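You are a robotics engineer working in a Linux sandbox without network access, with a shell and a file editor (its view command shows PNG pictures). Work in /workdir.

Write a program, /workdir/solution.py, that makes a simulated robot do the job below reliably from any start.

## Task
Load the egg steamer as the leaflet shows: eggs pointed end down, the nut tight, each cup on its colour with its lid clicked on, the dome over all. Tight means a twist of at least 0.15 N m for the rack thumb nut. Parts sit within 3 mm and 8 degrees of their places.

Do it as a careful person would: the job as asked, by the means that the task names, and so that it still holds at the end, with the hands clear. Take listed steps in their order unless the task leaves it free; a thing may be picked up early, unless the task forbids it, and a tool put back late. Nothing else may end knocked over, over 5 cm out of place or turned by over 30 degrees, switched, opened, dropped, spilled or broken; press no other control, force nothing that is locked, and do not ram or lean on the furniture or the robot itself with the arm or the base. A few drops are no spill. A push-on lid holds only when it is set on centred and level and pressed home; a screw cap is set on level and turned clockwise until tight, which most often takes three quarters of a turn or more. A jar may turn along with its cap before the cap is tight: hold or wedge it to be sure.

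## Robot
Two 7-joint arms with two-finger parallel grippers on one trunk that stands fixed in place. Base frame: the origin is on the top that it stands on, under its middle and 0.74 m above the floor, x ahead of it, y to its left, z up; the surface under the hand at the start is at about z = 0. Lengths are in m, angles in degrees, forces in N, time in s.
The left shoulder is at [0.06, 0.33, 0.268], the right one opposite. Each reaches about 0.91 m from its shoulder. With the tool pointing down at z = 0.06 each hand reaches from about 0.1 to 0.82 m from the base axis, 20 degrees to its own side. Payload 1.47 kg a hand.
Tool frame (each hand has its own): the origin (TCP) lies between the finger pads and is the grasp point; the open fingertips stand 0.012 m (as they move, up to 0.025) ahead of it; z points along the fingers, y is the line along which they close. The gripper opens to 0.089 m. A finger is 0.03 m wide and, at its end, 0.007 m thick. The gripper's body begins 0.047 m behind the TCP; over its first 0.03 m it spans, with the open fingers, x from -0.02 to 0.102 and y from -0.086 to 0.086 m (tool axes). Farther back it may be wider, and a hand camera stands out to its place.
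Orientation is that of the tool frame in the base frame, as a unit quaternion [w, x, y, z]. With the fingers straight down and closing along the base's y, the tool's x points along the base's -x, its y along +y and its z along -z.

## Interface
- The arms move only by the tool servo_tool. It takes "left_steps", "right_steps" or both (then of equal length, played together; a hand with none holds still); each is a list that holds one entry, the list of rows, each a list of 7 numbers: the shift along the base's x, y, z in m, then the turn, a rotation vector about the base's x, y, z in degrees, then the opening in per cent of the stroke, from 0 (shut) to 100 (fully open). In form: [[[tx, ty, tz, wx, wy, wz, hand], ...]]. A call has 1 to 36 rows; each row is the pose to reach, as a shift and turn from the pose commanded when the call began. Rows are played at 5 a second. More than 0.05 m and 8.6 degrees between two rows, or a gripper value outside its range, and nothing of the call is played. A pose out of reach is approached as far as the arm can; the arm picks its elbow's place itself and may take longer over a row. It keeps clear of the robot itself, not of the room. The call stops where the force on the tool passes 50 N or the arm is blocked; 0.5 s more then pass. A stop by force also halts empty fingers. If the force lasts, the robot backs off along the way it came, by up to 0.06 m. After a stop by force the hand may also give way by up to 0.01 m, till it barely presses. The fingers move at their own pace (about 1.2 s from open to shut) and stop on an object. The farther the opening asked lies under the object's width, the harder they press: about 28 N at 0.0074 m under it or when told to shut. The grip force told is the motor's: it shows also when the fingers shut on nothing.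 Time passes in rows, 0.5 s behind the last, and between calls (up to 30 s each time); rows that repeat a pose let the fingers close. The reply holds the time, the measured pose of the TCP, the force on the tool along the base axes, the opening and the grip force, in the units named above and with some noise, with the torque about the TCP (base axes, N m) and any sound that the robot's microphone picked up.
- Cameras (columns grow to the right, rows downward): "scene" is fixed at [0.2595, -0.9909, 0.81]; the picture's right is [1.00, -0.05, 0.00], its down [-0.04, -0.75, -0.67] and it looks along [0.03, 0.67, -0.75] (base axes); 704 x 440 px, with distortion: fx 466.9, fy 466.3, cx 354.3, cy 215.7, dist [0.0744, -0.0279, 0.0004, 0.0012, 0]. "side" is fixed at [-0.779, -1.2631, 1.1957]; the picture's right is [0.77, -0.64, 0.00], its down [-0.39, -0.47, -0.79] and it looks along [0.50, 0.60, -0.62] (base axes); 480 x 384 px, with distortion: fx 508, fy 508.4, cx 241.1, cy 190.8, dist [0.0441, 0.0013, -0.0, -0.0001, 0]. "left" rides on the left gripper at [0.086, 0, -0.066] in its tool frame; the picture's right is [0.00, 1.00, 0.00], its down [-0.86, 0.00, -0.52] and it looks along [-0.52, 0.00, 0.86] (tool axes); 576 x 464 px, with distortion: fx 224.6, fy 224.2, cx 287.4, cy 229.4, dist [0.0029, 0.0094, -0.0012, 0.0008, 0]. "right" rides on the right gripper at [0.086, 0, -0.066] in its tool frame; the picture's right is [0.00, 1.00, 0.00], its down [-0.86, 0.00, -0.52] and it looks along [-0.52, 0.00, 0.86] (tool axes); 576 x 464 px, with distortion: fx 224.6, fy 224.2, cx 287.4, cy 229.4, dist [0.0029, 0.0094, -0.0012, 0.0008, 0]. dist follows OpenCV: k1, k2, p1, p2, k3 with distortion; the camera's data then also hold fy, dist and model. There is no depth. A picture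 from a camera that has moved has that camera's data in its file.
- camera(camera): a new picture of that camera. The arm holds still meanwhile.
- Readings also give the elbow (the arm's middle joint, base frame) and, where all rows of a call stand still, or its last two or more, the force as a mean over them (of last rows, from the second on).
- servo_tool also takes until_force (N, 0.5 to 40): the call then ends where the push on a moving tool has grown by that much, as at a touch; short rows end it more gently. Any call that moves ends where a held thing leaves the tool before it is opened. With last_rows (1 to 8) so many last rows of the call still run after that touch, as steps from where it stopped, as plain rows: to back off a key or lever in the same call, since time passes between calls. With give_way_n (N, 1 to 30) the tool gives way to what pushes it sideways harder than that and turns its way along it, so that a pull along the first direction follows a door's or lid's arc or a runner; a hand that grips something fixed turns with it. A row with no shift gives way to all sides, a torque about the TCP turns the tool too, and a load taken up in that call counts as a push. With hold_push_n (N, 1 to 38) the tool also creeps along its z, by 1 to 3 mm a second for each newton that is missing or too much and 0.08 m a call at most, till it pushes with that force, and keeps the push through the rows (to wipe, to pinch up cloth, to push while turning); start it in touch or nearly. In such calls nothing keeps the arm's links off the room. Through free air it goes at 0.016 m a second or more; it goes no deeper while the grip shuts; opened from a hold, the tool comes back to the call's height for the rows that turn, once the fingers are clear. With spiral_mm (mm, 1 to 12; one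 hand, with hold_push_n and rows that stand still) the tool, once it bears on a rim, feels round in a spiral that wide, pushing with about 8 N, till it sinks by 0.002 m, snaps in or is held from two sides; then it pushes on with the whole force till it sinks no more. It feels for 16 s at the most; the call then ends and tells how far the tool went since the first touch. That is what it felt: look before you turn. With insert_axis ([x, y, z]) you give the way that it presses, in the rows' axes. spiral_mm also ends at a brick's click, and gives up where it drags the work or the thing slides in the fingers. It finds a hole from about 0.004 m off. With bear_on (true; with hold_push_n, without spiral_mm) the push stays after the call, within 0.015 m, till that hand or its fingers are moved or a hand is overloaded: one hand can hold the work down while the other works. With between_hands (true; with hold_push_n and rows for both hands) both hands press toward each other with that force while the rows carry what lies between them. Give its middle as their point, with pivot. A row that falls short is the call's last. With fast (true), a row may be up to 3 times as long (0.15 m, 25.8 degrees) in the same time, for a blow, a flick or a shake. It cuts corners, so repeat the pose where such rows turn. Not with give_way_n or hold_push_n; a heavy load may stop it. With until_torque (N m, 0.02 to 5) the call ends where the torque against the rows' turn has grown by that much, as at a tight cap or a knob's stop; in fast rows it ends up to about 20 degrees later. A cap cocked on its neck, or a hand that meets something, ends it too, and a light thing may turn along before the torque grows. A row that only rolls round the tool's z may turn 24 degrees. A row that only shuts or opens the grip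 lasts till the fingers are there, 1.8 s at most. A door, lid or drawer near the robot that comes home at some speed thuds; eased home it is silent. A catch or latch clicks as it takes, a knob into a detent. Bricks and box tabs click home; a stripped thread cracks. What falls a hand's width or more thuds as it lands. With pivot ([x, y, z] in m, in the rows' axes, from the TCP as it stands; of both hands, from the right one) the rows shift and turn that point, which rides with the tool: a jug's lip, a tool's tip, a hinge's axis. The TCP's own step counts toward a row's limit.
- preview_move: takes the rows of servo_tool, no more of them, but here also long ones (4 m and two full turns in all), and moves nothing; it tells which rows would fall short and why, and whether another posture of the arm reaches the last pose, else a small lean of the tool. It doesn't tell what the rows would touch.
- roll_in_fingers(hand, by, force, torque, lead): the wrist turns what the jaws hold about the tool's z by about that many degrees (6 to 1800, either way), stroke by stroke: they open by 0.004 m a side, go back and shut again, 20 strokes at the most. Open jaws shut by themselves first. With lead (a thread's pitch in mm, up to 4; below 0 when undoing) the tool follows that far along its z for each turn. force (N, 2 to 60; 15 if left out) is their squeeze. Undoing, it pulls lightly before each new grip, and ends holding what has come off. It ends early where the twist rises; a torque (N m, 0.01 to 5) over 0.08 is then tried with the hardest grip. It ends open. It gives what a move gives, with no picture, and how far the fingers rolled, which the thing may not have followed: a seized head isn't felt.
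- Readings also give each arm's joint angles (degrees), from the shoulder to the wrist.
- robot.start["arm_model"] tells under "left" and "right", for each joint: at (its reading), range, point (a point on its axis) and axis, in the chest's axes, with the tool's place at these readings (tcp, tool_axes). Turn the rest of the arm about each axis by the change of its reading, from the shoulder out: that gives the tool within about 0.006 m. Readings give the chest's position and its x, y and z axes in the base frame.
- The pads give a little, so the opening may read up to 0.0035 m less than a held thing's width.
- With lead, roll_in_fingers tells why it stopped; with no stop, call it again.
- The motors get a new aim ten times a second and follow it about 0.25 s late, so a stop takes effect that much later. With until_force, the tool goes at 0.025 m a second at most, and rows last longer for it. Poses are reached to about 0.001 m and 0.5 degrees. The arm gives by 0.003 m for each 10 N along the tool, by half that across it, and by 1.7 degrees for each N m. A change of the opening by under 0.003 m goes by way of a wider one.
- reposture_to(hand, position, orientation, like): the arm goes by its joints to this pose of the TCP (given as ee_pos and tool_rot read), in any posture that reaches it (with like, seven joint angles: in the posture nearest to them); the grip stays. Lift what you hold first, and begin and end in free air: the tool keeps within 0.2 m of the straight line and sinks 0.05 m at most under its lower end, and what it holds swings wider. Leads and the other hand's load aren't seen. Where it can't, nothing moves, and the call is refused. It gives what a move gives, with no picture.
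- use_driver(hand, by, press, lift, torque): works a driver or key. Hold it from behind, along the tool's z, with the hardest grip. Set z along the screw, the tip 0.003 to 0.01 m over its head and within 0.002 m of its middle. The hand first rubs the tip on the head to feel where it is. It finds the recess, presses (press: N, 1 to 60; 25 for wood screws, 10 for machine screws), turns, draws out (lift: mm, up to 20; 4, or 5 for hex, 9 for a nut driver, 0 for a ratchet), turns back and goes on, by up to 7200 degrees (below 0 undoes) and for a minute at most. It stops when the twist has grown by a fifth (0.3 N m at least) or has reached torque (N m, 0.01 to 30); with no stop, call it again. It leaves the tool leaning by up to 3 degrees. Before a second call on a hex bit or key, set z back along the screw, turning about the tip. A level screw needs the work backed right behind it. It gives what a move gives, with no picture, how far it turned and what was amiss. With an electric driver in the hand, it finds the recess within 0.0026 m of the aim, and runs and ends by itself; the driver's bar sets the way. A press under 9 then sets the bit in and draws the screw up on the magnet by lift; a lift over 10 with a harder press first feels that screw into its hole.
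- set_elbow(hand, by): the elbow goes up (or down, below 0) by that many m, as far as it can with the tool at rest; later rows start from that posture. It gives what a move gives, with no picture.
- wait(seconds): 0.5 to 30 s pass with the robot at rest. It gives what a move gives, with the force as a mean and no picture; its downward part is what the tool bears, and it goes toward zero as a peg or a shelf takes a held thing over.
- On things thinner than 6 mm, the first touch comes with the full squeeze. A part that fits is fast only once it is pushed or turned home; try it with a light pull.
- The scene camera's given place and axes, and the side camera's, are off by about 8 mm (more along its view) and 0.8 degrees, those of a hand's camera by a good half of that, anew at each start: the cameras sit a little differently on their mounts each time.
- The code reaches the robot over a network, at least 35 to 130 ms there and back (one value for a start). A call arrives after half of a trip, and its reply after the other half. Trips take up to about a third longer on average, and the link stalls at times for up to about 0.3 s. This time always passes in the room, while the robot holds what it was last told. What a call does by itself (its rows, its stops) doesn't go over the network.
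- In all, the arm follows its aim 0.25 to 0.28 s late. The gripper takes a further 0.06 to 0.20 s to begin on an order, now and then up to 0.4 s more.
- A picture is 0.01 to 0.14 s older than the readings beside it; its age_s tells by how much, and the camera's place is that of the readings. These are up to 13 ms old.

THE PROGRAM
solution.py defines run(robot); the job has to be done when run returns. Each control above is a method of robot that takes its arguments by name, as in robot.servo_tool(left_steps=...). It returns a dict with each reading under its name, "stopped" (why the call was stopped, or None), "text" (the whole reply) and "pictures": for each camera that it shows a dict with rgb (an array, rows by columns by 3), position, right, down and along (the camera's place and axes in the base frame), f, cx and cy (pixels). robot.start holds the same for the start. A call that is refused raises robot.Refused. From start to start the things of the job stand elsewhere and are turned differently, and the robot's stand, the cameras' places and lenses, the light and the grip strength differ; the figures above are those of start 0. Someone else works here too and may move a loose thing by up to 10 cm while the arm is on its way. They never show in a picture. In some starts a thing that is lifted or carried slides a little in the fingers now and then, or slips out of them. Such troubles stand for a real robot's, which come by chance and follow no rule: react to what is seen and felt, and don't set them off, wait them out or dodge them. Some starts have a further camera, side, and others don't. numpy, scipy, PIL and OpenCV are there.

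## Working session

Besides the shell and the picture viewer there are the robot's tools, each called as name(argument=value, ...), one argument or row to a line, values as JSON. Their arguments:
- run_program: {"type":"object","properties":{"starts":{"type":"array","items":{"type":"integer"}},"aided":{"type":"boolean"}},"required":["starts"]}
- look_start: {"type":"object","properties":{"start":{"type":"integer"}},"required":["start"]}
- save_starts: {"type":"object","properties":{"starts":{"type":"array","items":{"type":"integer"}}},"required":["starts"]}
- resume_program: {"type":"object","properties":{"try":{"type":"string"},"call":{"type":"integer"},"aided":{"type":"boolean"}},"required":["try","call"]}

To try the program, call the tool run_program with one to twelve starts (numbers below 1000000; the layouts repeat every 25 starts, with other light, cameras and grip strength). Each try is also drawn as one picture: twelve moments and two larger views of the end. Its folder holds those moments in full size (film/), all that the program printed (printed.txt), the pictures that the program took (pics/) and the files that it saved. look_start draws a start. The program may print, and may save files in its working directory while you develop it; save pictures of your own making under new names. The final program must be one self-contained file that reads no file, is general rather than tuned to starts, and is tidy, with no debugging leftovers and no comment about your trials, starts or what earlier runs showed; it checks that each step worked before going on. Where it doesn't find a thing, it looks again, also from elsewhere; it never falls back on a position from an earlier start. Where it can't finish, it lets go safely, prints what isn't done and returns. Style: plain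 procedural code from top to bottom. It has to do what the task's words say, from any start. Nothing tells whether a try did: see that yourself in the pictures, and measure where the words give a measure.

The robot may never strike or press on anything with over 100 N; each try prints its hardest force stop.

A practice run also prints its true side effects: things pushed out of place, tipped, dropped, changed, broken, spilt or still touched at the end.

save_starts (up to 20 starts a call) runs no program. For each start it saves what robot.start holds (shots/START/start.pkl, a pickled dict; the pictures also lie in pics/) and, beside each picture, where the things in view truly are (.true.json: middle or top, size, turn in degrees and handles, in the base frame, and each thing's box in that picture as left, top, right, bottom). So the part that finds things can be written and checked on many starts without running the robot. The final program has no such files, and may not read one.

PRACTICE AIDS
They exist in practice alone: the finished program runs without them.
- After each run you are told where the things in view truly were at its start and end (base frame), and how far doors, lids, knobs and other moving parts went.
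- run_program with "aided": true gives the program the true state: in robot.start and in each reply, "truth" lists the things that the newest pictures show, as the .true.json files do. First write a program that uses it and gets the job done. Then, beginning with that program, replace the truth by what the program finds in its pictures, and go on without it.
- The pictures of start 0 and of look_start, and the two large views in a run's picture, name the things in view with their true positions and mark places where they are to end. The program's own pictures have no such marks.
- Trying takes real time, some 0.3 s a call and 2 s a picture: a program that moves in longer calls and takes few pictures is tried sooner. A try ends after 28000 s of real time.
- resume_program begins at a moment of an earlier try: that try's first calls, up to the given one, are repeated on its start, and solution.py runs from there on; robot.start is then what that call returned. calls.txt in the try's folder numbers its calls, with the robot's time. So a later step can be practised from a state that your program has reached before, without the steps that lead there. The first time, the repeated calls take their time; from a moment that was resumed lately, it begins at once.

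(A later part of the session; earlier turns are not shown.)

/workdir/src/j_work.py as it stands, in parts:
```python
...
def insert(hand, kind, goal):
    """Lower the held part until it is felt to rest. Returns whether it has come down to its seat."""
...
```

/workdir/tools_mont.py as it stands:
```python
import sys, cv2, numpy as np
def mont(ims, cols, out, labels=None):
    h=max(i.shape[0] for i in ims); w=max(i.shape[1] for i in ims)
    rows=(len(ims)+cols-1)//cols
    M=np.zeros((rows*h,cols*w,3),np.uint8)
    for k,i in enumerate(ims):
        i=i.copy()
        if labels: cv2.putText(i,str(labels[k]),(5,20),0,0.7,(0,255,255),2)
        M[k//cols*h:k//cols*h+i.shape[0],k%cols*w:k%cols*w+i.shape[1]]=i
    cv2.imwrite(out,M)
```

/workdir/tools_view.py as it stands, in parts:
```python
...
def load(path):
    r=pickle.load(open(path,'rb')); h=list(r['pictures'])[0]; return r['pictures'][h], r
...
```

View /workdir/tmp/m.png

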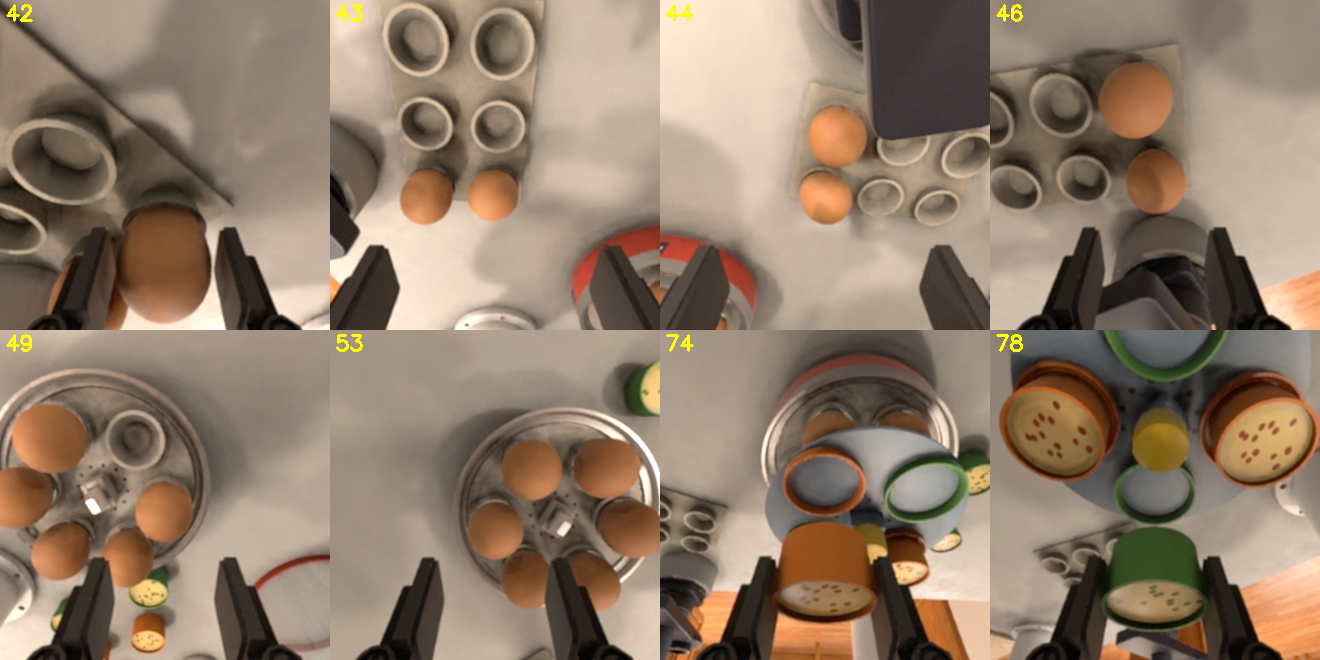

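run_program(
  starts=[301,303,308,310,312,314,316,317,318,319,320,321],
)

```text
start 301: the program ran to its end; ended at 1356 s after 545 calls; force stops 0; side effects: none; picture: runs/036_start301/film.png
truly, at the start (base frame, m): egg steamer base middle [0.266, -0.212, 0.039], turned -65.0 degrees; egg rack middle [0.387, 0.045, 0.01], turned -79.0 degrees; brown egg middle [0.169, 0.109, 0.032], turned -97.0 degrees; brown egg middle [0.162, 0.051, 0.032], turned -97.0 degrees; brown egg middle [0.155, -0.006, 0.032], turned -97.0 degrees; brown egg middle [0.226, 0.102, 0.032], turned -97.0 degrees; brown egg middle [0.219, 0.044, 0.032], turned -97.0 degrees; brown egg middle [0.212, -0.013, 0.032], turned -97.0 degrees; tier post middle [0.238, 0.202, 0.041], turned -100.0 degrees; cup rack middle [0.399, 0.259, 0.01], turned -134.0 degrees; green egg bite cup middle [0.209, -0.377, 0.015], turned -101.0 degrees; orange egg bite cup middle [0.192, -0.468, 0.015], turned -70.0 degrees; green egg bite cup middle [0.339, -0.38, 0.015], turned -93.0 degrees; orange egg bite cup middle [0.318, -0.462, 0.015], turned -81.0 degrees; steamer dome middle [0.494, -0.361, 0.075], turned -97.0 degrees; rack thumb nut middle [0.14, 0.214, 0.009], turned -121.0 degrees
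truly, at the end (base frame, m): egg steamer base middle [0.266, -0.212, 0.039], turned -65.0 degrees; egg rack middle [0.266, -0.212, 0.05], turned -66.0 degrees; brown egg middle [0.287, -0.26, 0.072], turned -156.0 degrees; brown egg middle [0.243, -0.163, 0.072], turned -150.0 degrees; brown egg middle [0.297, -0.168, 0.072], turned 119.0 degrees; brown egg middle [0.235, -0.254, 0.072], turned -109.0 degrees; brown egg middle [0.213, -0.205, 0.072], turned -54.0 degrees; brown egg middle [0.318, -0.217, 0.072], turned -115.0 degrees; tier post middle [0.266, -0.212, 0.101], turned -66.0 degrees; cup rack middle [0.266, -0.212, 0.118], turned -66.0 degrees; green egg bite cup middle [0.221, -0.194, 0.127], turned -107.0 degrees; orange egg bite cup middle [0.284, -0.167, 0.127], turned 7.0 degrees; green egg bite cup middle [0.312, -0.23, 0.127], turned -15.0 degrees; orange egg bite cup middle [0.248, -0.258, 0.127], turned -22.0 degrees; steamer dome middle [0.267, -0.213, 0.121], turned -156.0 degrees; rack thumb nut middle [0.266, -0.212, 0.137], turned -69.0 degrees
cup rack: it slipped out of the fingers
The steamer is loaded.

start 303: the program ran to its end; ended at 1374 s after 548 calls; force stops 0; side effects: none; picture: runs/036_start303/film.png
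truly, at the start (base frame, m): egg steamer base middle [0.228, -0.247, 0.039], turned -90.0 degrees; egg rack middle [0.345, -0.026, 0.01], turned -84.0 degrees; brown egg middle [0.133, 0.063, 0.032], turned -94.0 degrees; brown egg middle [0.129, 0.005, 0.032], turned -94.0 degrees; brown egg middle [0.125, -0.052, 0.032], turned -94.0 degrees; brown egg middle [0.191, 0.059, 0.032], turned -94.0 degrees; brown egg middle [0.187, 0.001, 0.032], turned -94.0 degrees; brown egg middle [0.183, -0.057, 0.032], turned -94.0 degrees; tier post middle [0.066, 0.096, 0.041], turned -76.0 degrees; cup rack middle [0.342, 0.214, 0.01], turned -81.0 degrees; green egg bite cup middle [0.17, -0.424, 0.015], turned -102.0 degrees; orange egg bite cup middle [0.063, -0.427, 0.015], turned -120.0 degrees; green egg bite cup middle [0.25, -0.405, 0.015], turned -100.0 degrees; orange egg bite cup middle [0.162, -0.517, 0.015], turned -113.0 degrees; steamer dome middle [0.391, -0.478, 0.075], turned -79.0 degrees; rack thumb nut middle [0.044, 0.207, 0.009], turned -90.0 degrees
truly, at the end (base frame, m): egg steamer base middle [0.228, -0.247, 0.039], turned -90.0 degrees; egg rack middle [0.228, -0.247, 0.05], turned -90.0 degrees; brown egg middle [0.183, -0.22, 0.072], turned -161.0 degrees; brown egg middle [0.228, -0.193, 0.072], turned -119.0 degrees; brown egg middle [0.274, -0.22, 0.072], turned 145.0 degrees; brown egg middle [0.183, -0.273, 0.072], turned -113.0 degrees; brown egg middle [0.228, -0.299, 0.072], turned -136.0 degrees; brown egg middle [0.275, -0.273, 0.072], turned -142.0 degrees; tier post middle [0.227, -0.247, 0.101], turned -92.0 degrees; cup rack middle [0.227, -0.247, 0.118], turned -93.0 degrees; green egg bite cup middle [0.195, -0.21,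 0.127], turned 34.0 degrees; orange egg bite cup middle [0.263, -0.215, 0.127], turned -27.0 degrees; green egg bite cup middle [0.26, -0.283, 0.127], turned 152.0 degrees; orange egg bite cup middle [0.191, -0.28, 0.127], turned 17.0 degrees; steamer dome middle [0.229, -0.247, 0.121], turned -68.0 degrees; rack thumb nut middle [0.227, -0.247, 0.137], turned 2.0 degrees
egg rack: it slipped out of the fingers
nut: it is not where it was seen last
The steamer is loaded.

start 308: the program ran to its end; ended at 1237 s after 477 calls; force stops 0; side effects: none; picture: runs/036_start308/film.png
truly, at the start (base frame, m): egg steamer base middle [0.236, -0.256, 0.039], turned -104.0 degrees; egg rack middle [0.288, -0.023, 0.01], turned -79.0 degrees; brown egg middle [0.095, 0.076, 0.032], turned -92.0 degrees; brown egg middle [0.093, 0.018, 0.032], turned -92.0 degrees; brown egg middle [0.091, -0.04, 0.032], turned -92.0 degrees; brown egg middle [0.153, 0.074, 0.032], turned -92.0 degrees; brown egg middle [0.151, 0.016, 0.032], turned -92.0 degrees; brown egg middle [0.149, -0.042, 0.032], turned -92.0 degrees; tier post middle [0.115, 0.159, 0.041], turned -53.0 degrees; cup rack middle [0.354, 0.224, 0.01], turned -125.0 degrees; green egg bite cup middle [0.083, -0.421, 0.015], turned -63.0 degrees; orange egg bite cup middle [0.121, -0.498, 0.015], turned -114.0 degrees; green egg bite cup middle [0.196, -0.416, 0.015], turned -79.0 degrees; orange egg bite cup middle [0.23, -0.483, 0.015], turned -88.0 degrees; steamer dome middle [0.373, -0.526, 0.075], turned -88.0 degrees; rack thumb nut middle [0.093, 0.206, 0.009], turned -105.0 degrees
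truly, at the end (base frame, m): egg steamer base middle [0.236, -0.256, 0.039], turned -104.0 degrees; egg rack middle [0.236, -0.256, 0.05], turned -104.0 degrees; brown egg middle [0.198, -0.22, 0.072], turned -88.0 degrees; brown egg middle [0.276, -0.294, 0.072], turned -148.0 degrees; brown egg middle [0.288, -0.242, 0.072], turned -4.0 degrees; brown egg middle [0.185, -0.27, 0.072], turned -106.0 degrees; brown egg middle [0.224, -0.308, 0.072], turned -142.0 degrees; brown egg middle [0.25, -0.205, 0.072], turned -142.0 degrees; tier post middle [0.236, -0.256, 0.101], turned 74.0 degrees; cup rack middle [0.236, -0.257, 0.118], turned -105.0 degrees; green egg bite cup middle [0.26, -0.299, 0.127], turned -61.0 degrees; orange egg bite cup middle [0.193, -0.28, 0.127], turned -4.0 degrees; green egg bite cup middle [0.211, -0.214, 0.127], turned -100.0 degrees; orange egg bite cup middle [0.278, -0.233, 0.127], turned 42.0 degrees; steamer dome middle [0.237, -0.257, 0.121], turned -90.0 degrees; rack thumb nut middle [0.236, -0.256, 0.137], turned -29.0 degrees
The steamer is loaded.

start 310: the program ran to its end; ended at 1265 s after 481 calls; force stops 0; side effects: none; picture: runs/036_start310/film.png
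truly, at the start (base frame, m): egg steamer base middle [0.361, -0.162, 0.039], turned -81.0 degrees; egg rack middle [0.384, 0.084, 0.01], turned -76.0 degrees; brown egg middle [0.137, 0.054, 0.032], turned -89.0 degrees; brown egg middle [0.137, -0.004, 0.032], turned -89.0 degrees; brown egg middle [0.138, -0.062, 0.032], turned -89.0 degrees; brown egg middle [0.195, 0.055, 0.032], turned -89.0 degrees; brown egg middle [0.195, -0.003, 0.032], turned -89.0 degrees; brown egg middle [0.196, -0.061, 0.032], turned -89.0 degrees; tier post middle [0.271, 0.26, 0.041], turned -107.0 degrees; cup rack middle [0.406, 0.325, 0.01], turned -103.0 degrees; green egg bite cup middle [0.17, -0.24, 0.015], turned -75.0 degrees; orange egg bite cup middle [0.197, -0.352, 0.015], turned -125.0 degrees; green egg bite cup middle [0.344, -0.318, 0.015], turned -54.0 degrees; orange egg bite cup middle [0.34, -0.416, 0.015], turned -88.0 degrees; steamer dome middle [0.488, -0.386, 0.075], turned -96.0 degrees; rack thumb nut middle [0.22, 0.275, 0.009], turned -101.0 degrees
truly, at the end (base frame, m): egg steamer base middle [0.361, -0.162, 0.039], turned -81.0 degrees; egg rack middle [0.36, -0.162, 0.05], turned -81.0 degrees; brown egg middle [0.311, -0.143, 0.072], turned -146.0 degrees; brown egg middle [0.41, -0.18, 0.072], turned -152.0 degrees; brown egg middle [0.402, -0.129, 0.072], turned 148.0 degrees; brown egg middle [0.319, -0.195, 0.072], turned 78.0 degrees; brown egg middle [0.353, -0.109, 0.072], turned -122.0 degrees; brown egg middle [0.369, -0.215, 0.072], turned 167.0 degrees; tier post middle [0.36, -0.162, 0.101], turned -82.0 degrees; cup rack middle [0.36, -0.163, 0.118], turned -82.0 degrees; green egg bite cup middle [0.4, -0.193, 0.127], turned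 166.0 degrees; orange egg bite cup middle [0.391, -0.123, 0.127], turned -92.0 degrees; green egg bite cup middle [0.322, -0.132, 0.127], turned -5.0 degrees; orange egg bite cup middle [0.332, -0.201, 0.127], turned 36.0 degrees; steamer dome middle [0.361, -0.163, 0.121], turned -153.0 degrees; rack thumb nut middle [0.36, -0.162, 0.137], turned 103.0 degrees
cup: the fingers met something on their way down
The steamer is loaded.

start 312: the program ran to its end; ended at 1177 s after 442 calls; force stops 0; side effects: none; picture: runs/036_start312/film.png
truly, at the start (base frame, m): egg steamer base middle [0.301, -0.259, 0.039], turned -101.0 degrees; egg rack middle [0.379, -0.029, 0.01], turned -87.0 degrees; brown egg middle [0.168, 0.047, 0.032], turned -112.0 degrees; brown egg middle [0.146, -0.007, 0.032], turned -112.0 degrees; brown egg middle [0.124, -0.06, 0.032], turned -112.0 degrees; brown egg middle [0.221, 0.026, 0.032], turned -112.0 degrees; brown egg middle [0.2, -0.028, 0.032], turned -112.0 degrees; brown egg middle [0.178, -0.082, 0.032], turned -112.0 degrees; tier post middle [0.187, 0.156, 0.041], turned -90.0 degrees; cup rack middle [0.397, 0.192, 0.01], turned -120.0 degrees; green egg bite cup middle [0.203, -0.423, 0.015], turned -93.0 degrees; orange egg bite cup middle [0.111, -0.421, 0.015], turned -61.0 degrees; green egg bite cup middle [0.312, -0.439, 0.015], turned -73.0 degrees; orange egg bite cup middle [0.182, -0.503, 0.015], turned -111.0 degrees; steamer dome middle [0.445, -0.502, 0.075], turned -88.0 degrees; rack thumb nut middle [0.242, 0.229, 0.009], turned -85.0 degrees
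truly, at the end (base frame, m): egg steamer base middle [0.301, -0.259, 0.039], turned -101.0 degrees; egg rack middle [0.302, -0.258, 0.05], turned -101.0 degrees; brown egg middle [0.251, -0.275, 0.072], turned 153.0 degrees; brown egg middle [0.291, -0.311, 0.072], turned 87.0 degrees; brown egg middle [0.342, -0.294, 0.072], turned 117.0 degrees; brown egg middle [0.262, -0.223, 0.072], turned -93.0 degrees; brown egg middle [0.312, -0.207, 0.072], turned -165.0 degrees; brown egg middle [0.352, -0.242, 0.072], turned 141.0 degrees; tier post middle [0.301, -0.259, 0.101], turned -103.0 degrees; cup rack middle [0.301, -0.259, 0.118], turned -104.0 degrees; green egg bite cup middle [0.275, -0.217, 0.127], turned -113.0 degrees; orange egg bite cup middle [0.343, -0.233, 0.127], turned -1.0 degrees; green egg bite cup middle [0.325, -0.301, 0.127], turned -11.0 degrees; orange egg bite cup middle [0.259, -0.285, 0.127], turned -64.0 degrees; steamer dome middle [0.302, -0.258, 0.121], turned -158.0 degrees; rack thumb nut middle [0.301, -0.259, 0.137], turned -175.0 degrees
The steamer is loaded.

start 314: the program ran to its end; ended at 2270 s after 896 calls; force stops 0; side effects: none; picture: runs/036_start314/film.png
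truly, at the start (base frame, m): egg steamer base middle [0.367, -0.27, 0.039], turned -94.0 degrees; egg rack middle [0.409, -0.07, 0.01], turned -93.0 degrees; brown egg middle [0.17, 0.083, 0.032], turned -109.0 degrees; brown egg middle [0.152, 0.028, 0.032], turned -109.0 degrees; brown egg middle [0.133, -0.027, 0.032], turned -109.0 degrees; brown egg middle [0.225, 0.064, 0.032], turned -109.0 degrees; brown egg middle [0.207, 0.01, 0.032], turned -109.0 degrees; brown egg middle [0.188, -0.045, 0.032], turned -109.0 degrees; tier post middle [0.208, 0.15, 0.041], turned -66.0 degrees; cup rack middle [0.417, 0.143, 0.01], turned -98.0 degrees; green egg bite cup middle [0.17, -0.398, 0.015], turned -93.0 degrees; orange egg bite cup middle [0.131, -0.484, 0.015], turned -75.0 degrees; green egg bite cup middle [0.266, -0.458, 0.015], turned -58.0 degrees; orange egg bite cup middle [0.371, -0.479, 0.015], turned -77.0 degrees; steamer dome middle [0.522, -0.501, 0.075], turned -75.0 degrees; rack thumb nut middle [0.18, 0.223, 0.009], turned -100.0 degrees
truly, at the end (base frame, m): egg steamer base middle [0.293, -0.257, 0.039], turned -94.0 degrees; egg rack middle [0.293, -0.257, 0.05], turned -93.0 degrees; brown egg middle [0.249, -0.229, 0.072], turned -160.0 degrees; brown egg middle [0.297, -0.205, 0.072], turned 152.0 degrees; brown egg middle [0.341, -0.233, 0.072], turned 116.0 degrees; brown egg middle [0.246, -0.281, 0.072], turned -119.0 degrees; brown egg middle [0.29, -0.311, 0.072], turned -179.0 degrees; brown egg middle [0.338, -0.287, 0.072], turned -142.0 degrees; tier post middle [0.293, -0.257, 0.101], turned -94.0 degrees; cup rack middle [0.293, -0.257, 0.118], turned -94.0 degrees; green egg bite cup middle [0.325, -0.296, 0.127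], turned -138.0 degrees; orange egg bite cup middle [0.256, -0.289, 0.127], turned -9.0 degrees; green egg bite cup middle [0.262, -0.22, 0.127], turned -81.0 degrees; orange egg bite cup middle [0.33, -0.226, 0.127], turned -148.0 degrees; steamer dome middle [0.522, -0.501, 0.075], turned -75.0 degrees; rack thumb nut middle [0.293, -0.257, 0.137], turned -153.0 degrees
egg rack: the steamer is not where it was seen last
egg rack: the fingers met something on their way down
lid: it slipped out of the fingers
lid: it does not click on
lid: it does not click on
lid: it does not click on
lid: it does not click on
lid: it does not click on
lid: it does not click on
Not done: lid, dome

start 316: the program ran to its end; ended at 1178 s after 473 calls; force stops 0; side effects: none; picture: runs/036_start316/film.png
truly, at the start (base frame, m): egg steamer base middle [0.364, -0.164, 0.039], turned -95.0 degrees; egg rack middle [0.424, 0.053, 0.01], turned -66.0 degrees; brown egg middle [0.121, 0.123, 0.032], turned -78.0 degrees; brown egg middle [0.133, 0.066, 0.032], turned -78.0 degrees; brown egg middle [0.145, 0.009, 0.032], turned -78.0 degrees; brown egg middle [0.177, 0.135, 0.032], turned -78.0 degrees; brown egg middle [0.19, 0.078, 0.032], turned -78.0 degrees; brown egg middle [0.202, 0.022, 0.032], turned -78.0 degrees; tier post middle [0.272, 0.148, 0.041], turned -53.0 degrees; cup rack middle [0.449, 0.301, 0.01], turned -126.0 degrees; green egg bite cup middle [0.174, -0.268, 0.015], turned -68.0 degrees; orange egg bite cup middle [0.197, -0.419, 0.015], turned -77.0 degrees; green egg bite cup middle [0.355, -0.32, 0.015], turned -86.0 degrees; orange egg bite cup middle [0.275, -0.332, 0.015], turned -92.0 degrees; steamer dome middle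 [0.523, -0.373, 0.075], turned -96.0 degrees; rack thumb nut middle [0.186, 0.314, 0.009], turned -127.0 degrees
truly, at the end (base frame, m): egg steamer base middle [0.364, -0.164, 0.039], turned -95.0 degrees; egg rack middle [0.364, -0.164, 0.05], turned -96.0 degrees; brown egg middle [0.413, -0.143, 0.072], turned -179.0 degrees; brown egg middle [0.406, -0.195, 0.072], turned -167.0 degrees; brown egg middle [0.359, -0.217, 0.072], turned 168.0 degrees; brown egg middle [0.369, -0.111, 0.072], turned -71.0 degrees; brown egg middle [0.321, -0.133, 0.072], turned -83.0 degrees; brown egg middle [0.315, -0.186, 0.072], turned -166.0 degrees; tier post middle [0.364, -0.164, 0.101], turned -97.0 degrees; cup rack middle [0.364, -0.164, 0.118], turned -98.0 degrees; green egg bite cup middle [0.393, -0.203, 0.127], turned -143.0 degrees; orange egg bite cup middle [0.403, -0.134, 0.127], turned -50.0 degrees; green egg bite cup middle [0.335, -0.125, 0.127], turned -75.0 degrees; orange egg bite cup middle [0.324, -0.193, 0.127], turned -94.0 degrees; steamer dome middle [0.365, -0.163, 0.121], turned -156.0 degrees; rack thumb nut middle [0.364, -0.164, 0.137], turned 63.0 degrees
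The steamer is loaded.

start 317: the program ran to its end; ended at 1119 s after 431 calls; force stops 0; side effects: none; picture: runs/036_start317/film.png
truly, at the start (base frame, m): egg steamer base middle [0.313, -0.264, 0.039], turned -100.0 degrees; egg rack middle [0.433, 0.009, 0.01], turned -73.0 degrees; brown egg middle [0.134, 0.022, 0.032], turned -67.0 degrees; brown egg middle [0.157, -0.032, 0.032], turned -67.0 degrees; brown egg middle [0.18, -0.085, 0.032], turned -67.0 degrees; brown egg middle [0.187, 0.045, 0.032], turned -67.0 degrees; brown egg middle [0.21, -0.008, 0.032], turned -67.0 degrees; brown egg middle [0.233, -0.062, 0.032], turned -67.0 degrees; tier post middle [0.163, 0.163, 0.041], turned -83.0 degrees; cup rack middle [0.416, 0.224, 0.01], turned -95.0 degrees; green egg bite cup middle [0.195, -0.424, 0.015], turned -122.0 degrees; orange egg bite cup middle [0.255, -0.507, 0.015], turned -124.0 degrees; green egg bite cup middle [0.296, -0.415, 0.015], turned -80.0 degrees; orange egg bite cup middle [0.346, -0.507, 0.015], turned -100.0 degrees; steamer dome middle [0.514, -0.507, 0.075], turned -127.0 degrees; rack thumb nut middle [0.304, 0.086, 0.009], turned -87.0 degrees
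truly, at the end (base frame, m): egg steamer base middle [0.313, -0.264, 0.039], turned -100.0 degrees; egg rack middle [0.313, -0.264, 0.05], turned -100.0 degrees; brown egg middle [0.354, -0.298, 0.072], turned -153.0 degrees; brown egg middle [0.363, -0.246, 0.072], turned 157.0 degrees; brown egg middle [0.263, -0.283, 0.072], turned -118.0 degrees; brown egg middle [0.305, -0.316, 0.072], turned 164.0 degrees; brown egg middle [0.322, -0.212, 0.072], turned -70.0 degrees; cup rack middle [0.313, -0.264, 0.118], turned -101.0 degrees; green egg bite cup middle [0.341, -0.305, 0.127], turned -170.0 degrees; orange egg bite cup middle [0.355, -0.237, 0.127], turned -87.0 degrees; green egg bite cup middle [0.286, -0.223, 0.127], turned -109.0 degrees; orange egg bite cup middle [0.272, -0.29, 0.127], turned -62.0 degrees; steamer dome middle [0.313, -0.265, 0.121], turned 163.0 degrees; rack thumb nut middle [0.313, -0.264, 0.137], turned 136.0 degrees; cup lid middle [0.355, -0.237, 0.141], turned 28.0 degrees; cup lid middle [0.341, -0.305, 0.141], turned -41.0 degrees
The steamer is loaded.

start 318: the program ran to its end; ended at 1166 s after 476 calls; force stops 0; side effects: none; picture: runs/036_start318/film.png
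truly, at the start (base frame, m): egg steamer base middle [0.275, -0.28, 0.039], turned -89.0 degrees; egg rack middle [0.378, -0.046, 0.01], turned -55.0 degrees; brown egg middle [0.148, 0.017, 0.032], turned -106.0 degrees; brown egg middle [0.132, -0.039, 0.032], turned -106.0 degrees; brown egg middle [0.116, -0.094, 0.032], turned -106.0 degrees; brown egg middle [0.204, 0.001, 0.032], turned -106.0 degrees; brown egg middle [0.188, -0.055, 0.032], turned -106.0 degrees; brown egg middle [0.171, -0.111, 0.032], turned -106.0 degrees; tier post middle [0.143, 0.157, 0.041], turned -112.0 degrees; cup rack middle [0.392, 0.2, 0.01], turned -119.0 degrees; green egg bite cup middle [0.205, -0.435, 0.015], turned -109.0 degrees; orange egg bite cup middle [0.107, -0.425, 0.015], turned -64.0 degrees; green egg bite cup middle [0.32, -0.43, 0.015], turned -106.0 degrees; orange egg bite cup middle [0.308, -0.501, 0.015], turned -99.0 degrees; steamer dome middle [0.48, -0.499, 0.075], turned -68.0 degrees; rack thumb nut middle [0.229, 0.256, 0.009], turned -78.0 degrees
truly, at the end (base frame, m): egg steamer base middle [0.275, -0.28, 0.039], turned -89.0 degrees; egg rack middle [0.275, -0.28, 0.05], turned -89.0 degrees; brown egg middle [0.23, -0.307, 0.072], turned 141.0 degrees; brown egg middle [0.275, -0.226, 0.072], turned -177.0 degrees; brown egg middle [0.32, -0.253, 0.072], turned 117.0 degrees; brown egg middle [0.23, -0.254, 0.072], turned -81.0 degrees; brown egg middle [0.277, -0.333, 0.072], turned -153.0 degrees; brown egg middle [0.322, -0.307, 0.072], turned -142.0 degrees; tier post middle [0.275, -0.28, 0.101], turned -89.0 degrees; cup rack middle [0.275, -0.28, 0.118], turned -90.0 degrees; green egg bite cup middle [0.31, -0.314, 0.127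], turned -158.0 degrees; orange egg bite cup middle [0.31, -0.245, 0.127], turned 9.0 degrees; green egg bite cup middle [0.24, -0.245, 0.127], turned -131.0 degrees; orange egg bite cup middle [0.241, -0.315, 0.127], turned -51.0 degrees; steamer dome middle [0.275, -0.281, 0.121], turned -139.0 degrees; rack thumb nut middle [0.275, -0.28, 0.137], turned -152.0 degrees
The steamer is loaded.

start 319: the program ran to its end; ended at 1215 s after 475 calls; force stops 0; side effects: none; picture: runs/036_start319/film.png
truly, at the start (base frame, m): egg steamer base middle [0.264, -0.213, 0.039], turned -107.0 degrees; egg rack middle [0.415, 0.052, 0.01], turned -67.0 degrees; brown egg middle [0.148, 0.06, 0.032], turned -87.0 degrees; brown egg middle [0.151, 0.002, 0.032], turned -87.0 degrees; brown egg middle [0.154, -0.056, 0.032], turned -87.0 degrees; brown egg middle [0.206, 0.063, 0.032], turned -87.0 degrees; brown egg middle [0.209, 0.005, 0.032], turned -87.0 degrees; brown egg middle [0.212, -0.053, 0.032], turned -87.0 degrees; tier post middle [0.134, 0.128, 0.041], turned -54.0 degrees; cup rack middle [0.376, 0.263, 0.01], turned -105.0 degrees; green egg bite cup middle [0.208, -0.384, 0.015], turned -88.0 degrees; orange egg bite cup middle [0.175, -0.45, 0.015], turned -78.0 degrees; green egg bite cup middle [0.365, -0.391, 0.015], turned -58.0 degrees; orange egg bite cup middle [0.291, -0.384, 0.015], turned -96.0 degrees; steamer dome middle [0.554, -0.329, 0.075], turned -89.0 degrees; rack thumb nut middle [0.109, 0.225, 0.009], turned -69.0 degrees
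truly, at the end (base frame, m): egg steamer base middle [0.264, -0.213, 0.039], turned -107.0 degrees; egg rack middle [0.265, -0.214, 0.05], turned -107.0 degrees; brown egg middle [0.249, -0.265, 0.072], turned 130.0 degrees; brown egg middle [0.301, -0.252, 0.072], turned 130.0 degrees; brown egg middle [0.315, -0.201, 0.072], turned -103.0 degrees; brown egg middle [0.213, -0.226, 0.072], turned -98.0 degrees; brown egg middle [0.228, -0.174, 0.072], turned -92.0 degrees; brown egg middle [0.28, -0.163, 0.072], turned -152.0 degrees; tier post middle [0.264, -0.214, 0.101], turned -109.0 degrees; cup rack middle [0.264, -0.214, 0.118], turned -109.0 degrees; green egg bite cup middle [0.242, -0.169, 0.127], turned 14.0 degrees; orange egg bite cup middle [0.307, -0.192, 0.127], turned -43.0 degrees; green egg bite cup middle [0.287, -0.258, 0.127], turned -112.0 degrees; orange egg bite cup middle [0.221, -0.235, 0.127], turned -91.0 degrees; steamer dome middle [0.266, -0.213, 0.121], turned -149.0 degrees; rack thumb nut middle [0.264, -0.214, 0.137], turned -4.0 degrees
The steamer is loaded.

start 320: the program ran to its end; ended at 1199 s after 476 calls; force stops 0; side effects: none; picture: runs/036_start320/film.png
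truly, at the start (base frame, m): egg steamer base middle [0.341, -0.252, 0.039], turned -87.0 degrees; egg rack middle [0.408, -0.041, 0.01], turned -72.0 degrees; brown egg middle [0.123, -0.045, 0.032], turned -80.0 degrees; brown egg middle [0.133, -0.102, 0.032], turned -80.0 degrees; brown egg middle [0.143, -0.16, 0.032], turned -80.0 degrees; brown egg middle [0.18, -0.035, 0.032], turned -80.0 degrees; brown egg middle [0.19, -0.092, 0.032], turned -80.0 degrees; brown egg middle [0.2, -0.149, 0.032], turned -80.0 degrees; tier post middle [0.167, 0.133, 0.041], turned -85.0 degrees; cup rack middle [0.43, 0.231, 0.01], turned -122.0 degrees; green egg bite cup middle [0.196, -0.365, 0.015], turned -59.0 degrees; orange egg bite cup middle [0.163, -0.441, 0.015], turned -104.0 degrees; green egg bite cup middle [0.273, -0.434, 0.015], turned -88.0 degrees; orange egg bite cup middle [0.252, -0.522, 0.015], turned -75.0 degrees; steamer dome middle [0.485, -0.533, 0.075], turned -88.0 degrees; rack thumb nut middle [0.189, 0.237, 0.009], turned -121.0 degrees
truly, at the end (base frame, m): egg steamer base middle [0.341, -0.252, 0.039], turned -87.0 degrees; egg rack middle [0.341, -0.253, 0.05], turned -88.0 degrees; brown egg middle [0.388, -0.278, 0.072], turned -120.0 degrees; brown egg middle [0.339, -0.2, 0.072], turned -149.0 degrees; brown egg middle [0.387, -0.224, 0.072], turned 156.0 degrees; brown egg middle [0.296, -0.282, 0.072], turned -156.0 degrees; brown egg middle [0.294, -0.229, 0.072], turned 168.0 degrees; brown egg middle [0.343, -0.306, 0.072], turned 168.0 degrees; tier post middle [0.341, -0.252, 0.101], turned -88.0 degrees; cup rack middle [0.341, -0.253, 0.118], turned -89.0 degrees; green egg bite cup middle [0.377, -0.288, 0.127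], turned -125.0 degrees; orange egg bite cup middle [0.376, -0.217, 0.127], turned -42.0 degrees; green egg bite cup middle [0.306, -0.219, 0.127], turned -118.0 degrees; orange egg bite cup middle [0.307, -0.288, 0.127], turned -25.0 degrees; steamer dome middle [0.344, -0.252, 0.121], turned -159.0 degrees; rack thumb nut middle [0.341, -0.252, 0.137], turned 171.0 degrees
The steamer is loaded.

start 321: the program ran to its end; ended at 1196 s after 465 calls; force stops 0; side effects: none; picture: runs/036_start321/film.png
truly, at the start (base frame, m): egg steamer base middle [0.369, -0.163, 0.039], turned -74.0 degrees; egg rack middle [0.451, 0.104, 0.01], turned -75.0 degrees; brown egg middle [0.19, 0.159, 0.032], turned -113.0 degrees; brown egg middle [0.167, 0.106, 0.032], turned -113.0 degrees; brown egg middle [0.144, 0.053, 0.032], turned -113.0 degrees; brown egg middle [0.244, 0.136, 0.032], turned -113.0 degrees; brown egg middle [0.221, 0.083, 0.032], turned -113.0 degrees; brown egg middle [0.198, 0.03, 0.032], turned -113.0 degrees; tier post middle [0.2, 0.256, 0.041], turned -58.0 degrees; cup rack middle [0.42, 0.324, 0.01], turned -115.0 degrees; green egg bite cup middle [0.225, -0.325, 0.015], turned -118.0 degrees; orange egg bite cup middle [0.262, -0.409, 0.015], turned -100.0 degrees; green egg bite cup middle [0.304, -0.324, 0.015], turned -84.0 degrees; orange egg bite cup middle [0.343, -0.416, 0.015], turned -95.0 degrees; steamer dome middle [0.492, -0.42, 0.075], turned -110.0 degrees; rack thumb nut middle [0.314, 0.187, 0.009], turned -113.0 degrees
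truly, at the end (base frame, m): egg steamer base middle [0.369, -0.163, 0.039], turned -74.0 degrees; egg rack middle [0.369, -0.162, 0.05], turned -74.0 degrees; brown egg middle [0.406, -0.125, 0.072], turned -121.0 degrees; brown egg middle [0.355, -0.111, 0.072], turned -170.0 degrees; brown egg middle [0.42, -0.175, 0.072], turned 167.0 degrees; brown egg middle [0.331, -0.2, 0.072], turned 125.0 degrees; brown egg middle [0.382, -0.213, 0.072], turned 95.0 degrees; brown egg middle [0.317, -0.15, 0.072], turned 179.0 degrees; tier post middle [0.369, -0.163, 0.101], turned 105.0 degrees; cup rack middle [0.368, -0.163, 0.118], turned -76.0 degrees; green egg bite cup middle [0.41, -0.188, 0.127], turned 177.0 degrees; orange egg bite cup middle [0.343, -0.204, 0.127], turned -57.0 degrees; green egg bite cup middle [0.327, -0.138, 0.127], turned -124.0 degrees; orange egg bite cup middle [0.394, -0.121, 0.127], turned -63.0 degrees; steamer dome middle [0.369, -0.162, 0.121], turned -166.0 degrees; rack thumb nut middle [0.369, -0.163, 0.137], turned -73.0 degrees
The steamer is loaded.
```

run_program(
  starts=[324],
)

```text
start 324: the program ran to its end; ended at 1355 s after 565 calls; force stops 0; side effects: none; picture: runs/037_start324/film.png
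truly, at the start (base frame, m): egg steamer base middle [0.28, -0.133, 0.039], turned -89.0 degrees; egg rack middle [0.367, 0.15, 0.01], turned -57.0 degrees; brown egg middle [0.139, 0.209, 0.032], turned -100.0 degrees; brown egg middle [0.129, 0.152, 0.032], turned -100.0 degrees; brown egg middle [0.12, 0.095, 0.032], turned -100.0 degrees; brown egg middle [0.196, 0.2, 0.032], turned -100.0 degrees; brown egg middle [0.187, 0.142, 0.032], turned -100.0 degrees; brown egg middle [0.177, 0.085, 0.032], turned -100.0 degrees; tier post middle [0.216, 0.294, 0.041], turned -56.0 degrees; cup rack middle [0.378, 0.362, 0.01], turned -86.0 degrees; green egg bite cup middle [0.195, -0.275, 0.015], turned -103.0 degrees; orange egg bite cup middle [0.124, -0.251, 0.015], turned -101.0 degrees; green egg bite cup middle [0.283, -0.302, 0.015], turned -90.0 degrees; orange egg bite cup middle [0.292, -0.377, 0.015], turned -88.0 degrees; steamer dome middle [0.499, -0.29, 0.075], turned -106.0 degrees; rack thumb nut middle [0.185, 0.369, 0.009], turned -95.0 degrees
truly, at the end (base frame, m): egg steamer base middle [0.28, -0.133, 0.039], turned -89.0 degrees; egg rack middle [0.28, -0.133, 0.05], turned -89.0 degrees; brown egg middle [0.326, -0.105, 0.072], turned -99.0 degrees; brown egg middle [0.279, -0.079, 0.072], turned -153.0 degrees; brown egg middle [0.282, -0.185, 0.072], turned 142.0 degrees; brown egg middle [0.327, -0.159, 0.072], turned -63.0 degrees; brown egg middle [0.233, -0.107, 0.072], turned -32.0 degrees; brown egg middle [0.235, -0.16, 0.072], turned -122.0 degrees; tier post middle [0.28, -0.133, 0.101], turned -91.0 degrees; cup rack middle [0.28, -0.133, 0.118], turned -91.0 degrees; green egg bite cup middle [0.314, -0.168, 0.127],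 turned -158.0 degrees; orange egg bite cup middle [0.315, -0.1, 0.127], turned -177.0 degrees; green egg bite cup middle [0.247, -0.098, 0.127], turned -133.0 degrees; orange egg bite cup middle [0.245, -0.166, 0.127], turned -72.0 degrees; steamer dome middle [0.281, -0.133, 0.121], turned -152.0 degrees; rack thumb nut middle [0.28, -0.133, 0.137], turned -155.0 degrees
The steamer is loaded.
```

```bash
cd /workdir; python3 - <<'E'
import glob,cv2,json,numpy as np
from tools_mont import mont
F=sorted(glob.glob('runs/036_start314/pics/*.png'))
for k,f in enumerate(F):
    j=json.load(open(f[:-3]+'json'))
    if k>95 and k<135 or 19<k<38: print(k,f[-13:-8],np.round(j['position'],2).tolist(),end='; ')
print(len(F))
E
```

```text
20 087_r [0.17, -0.2, 0.23]; 21 089_r [0.41, 0.04, 0.16]; 22 094_r [0.42, 0.03, 0.09]; 23 101_r [0.37, -0.17, 0.18]; 24 111_r [0.5, 0.0, 0.27]; 25 114_r [0.32, 0.01, 0.27]; 26 117_r [0.46, -0.18, 0.27]; 27 120_r [0.48, -0.25, 0.28]; 28 122_r [0.32, -0.16, 0.28]; 29 127_r [0.37, -0.39, 0.28]; 30 129_r [0.41, -0.22, 0.27]; 31 133_r [0.23, -0.15, 0.27]; 32 137_r [0.31, -0.38, 0.27]; 33 141_r [0.42, -0.32, 0.38]; 34 143_r [0.35, -0.12, 0.38]; 35 146_r [0.36, -0.53, 0.38]; 36 149_r [0.19, -0.67, 0.38]; 37 /157_ [0.3, 0.06, 0.38]; 96 473_r [0.22, -0.31, 0.28]; 97 477_r [0.18, -0.59, 0.15]; 98 483_r [0.17, -0.58, 0.08]; 99 490_r [0.36, -0.29, 0.24]; 100 497_r [0.36, -0.29, 0.24]; 101 501_r [0.39, -0.45, 0.2]; 102 506_r [0.4, -0.43, 0.13]; 103 512_r [0.35, -0.17, 0.29]; 104 520_r [0.35, -0.18, 0.29]; 105 524_r [0.36, -0.51, 0.16]; 106 527_r [0.35, -0.51, 0.09]; 107 534_r [0.32, -0.3, 0.25]; 108 540_r [0.32, -0.3, 0.25]; 109 543_r [0.28, -0.46, 0.14]; 110 549_r [0.26, -0.45, 0.07]; 111 555_r [0.34, -0.4, 0.24]; 112 563_r [0.34, -0.4, 0.23]; 113 566_r [0.55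, -0.66, 0.16]; 114 572_r [0.55, -0.66, 0.08]; 115 577_r [0.35, -0.3, 0.27]; 116 587_r [0.3, -0.76, 0.15]; 117 591_r [0.3, -0.75, 0.08]; 118 597_r [0.31, -0.3, 0.26]; 119 604_r [0.42, -0.65, 0.15]; 120 608_r [0.41, -0.65, 0.08]; 121 614_r [0.38, -0.37, 0.26]; 122 624_r [0.25, -0.67, 0.15]; 123 631_r [0.24, -0.67, 0.08]; 124 636_r [0.41, -0.17, 0.26]; 125 643_r [0.45, -0.18, 0.22]; 126 647_r [0.27, -0.12, 0.21]; 127 652_r [0.36, -0.34, 0.22]; 128 655_r [0.4, -0.23, 0.31]; 129 661_r [0.41, -0.23, 0.23]; 130 665_r [0.41, -0.23, 0.28]; 131 675_r [0.41, -0.19, 0.29]; 132 681_r [0.44, -0.18, 0.35]; 133 683_r [0.27, -0.12, 0.35]; 134 686_r [0.35, -0.34, 0.35]; 167
```

```bash
cd /workdir && cat > tmp/pv.py <<'E'
import glob,cv2,json,sys,numpy as np
sys.path.insert(0,'/workdir')
from tools_mont import mont
F=sorted(glob.glob(f'runs/{sys.argv[1]}/pics/*.png'))
K=list(map(int,sys.argv[2:]))
ims=[]
for k in K:
    im=cv2.imread(F[k])[70:370,138:438]; im=(255*np.clip(im/np.percentile(im,99.5),0,1)**.8).astype(np.uint8); ims.append(cv2.resize(im,(400,400),interpolation=cv2.INTER_CUBIC))
mont(ims,4,'tmp/m.png',K)
E
python3 tmp/pv.py 036_start314 123 124 125 126 127 128 129 130 131 132 133 134; sed -n '/^5[4-9][0-9] /p' runs/036_start314/calls.txt | awk '{printf "%s %s %s; ", $1,$2,substr($4,1,3)}'
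```

```text
540 1360.0 ser; 541 1366.5 ser; 542 1366.6 cam; 543 1369.6 ser; 544 1372.8 ser; 545 1373.8 ser; 546 1377.1 ser; 547 1381.9 ser; 548 1383.5 ser; 549 1383.6 cam; 550 1386.9 ser; 551 1388.9 ser; 552 1389.8 ser; 553 1389.9 cam; 554 1391.3 ser; 555 1393.3 ser; 556 1395.2 ser; 557 1401.0 ser; 558 1404.5 ser; 559 1404.6 cam; 560 1407.5 ser; 561 1408.3 ser; 562 1409.1 ser; 563 1410.0 ser; 564 1413.4 ser; 565 1414.8 ser; 566 1418.0 ser; 567 1421.8 ser; 568 1423.5 ser; 569 1423.6 cam; 570 1426.6 ser; 571 1428.7 ser; 572 1429.5 ser; 573 1430.3 ser; 574 1431.1 ser; 575 1431.2 cam; 576 1432.5 ser; 577 1434.5 ser; 578 1440.4 ser; 579 1445.8 ser; 580 1445.9 cam; 581 1448.9 ser; 582 1449.7 ser; 583 1453.2 ser; 584 1454.4 ser; 585 1456.4 ser; 586 1458.2 ser; 587 1458.3 cam; 588 1459.9 ser; 589 1464.9 ser; 590 1466.0 ser; 591 1466.1 cam; 592 1467.5 ser; 593 1473.5 ser; 594 1476.9 ser; 595 1478.2 ser; 596 1478.3 cam; 597 1484.3 ser; 598 1488.3 ser; 599 1488.4 cam; 
```

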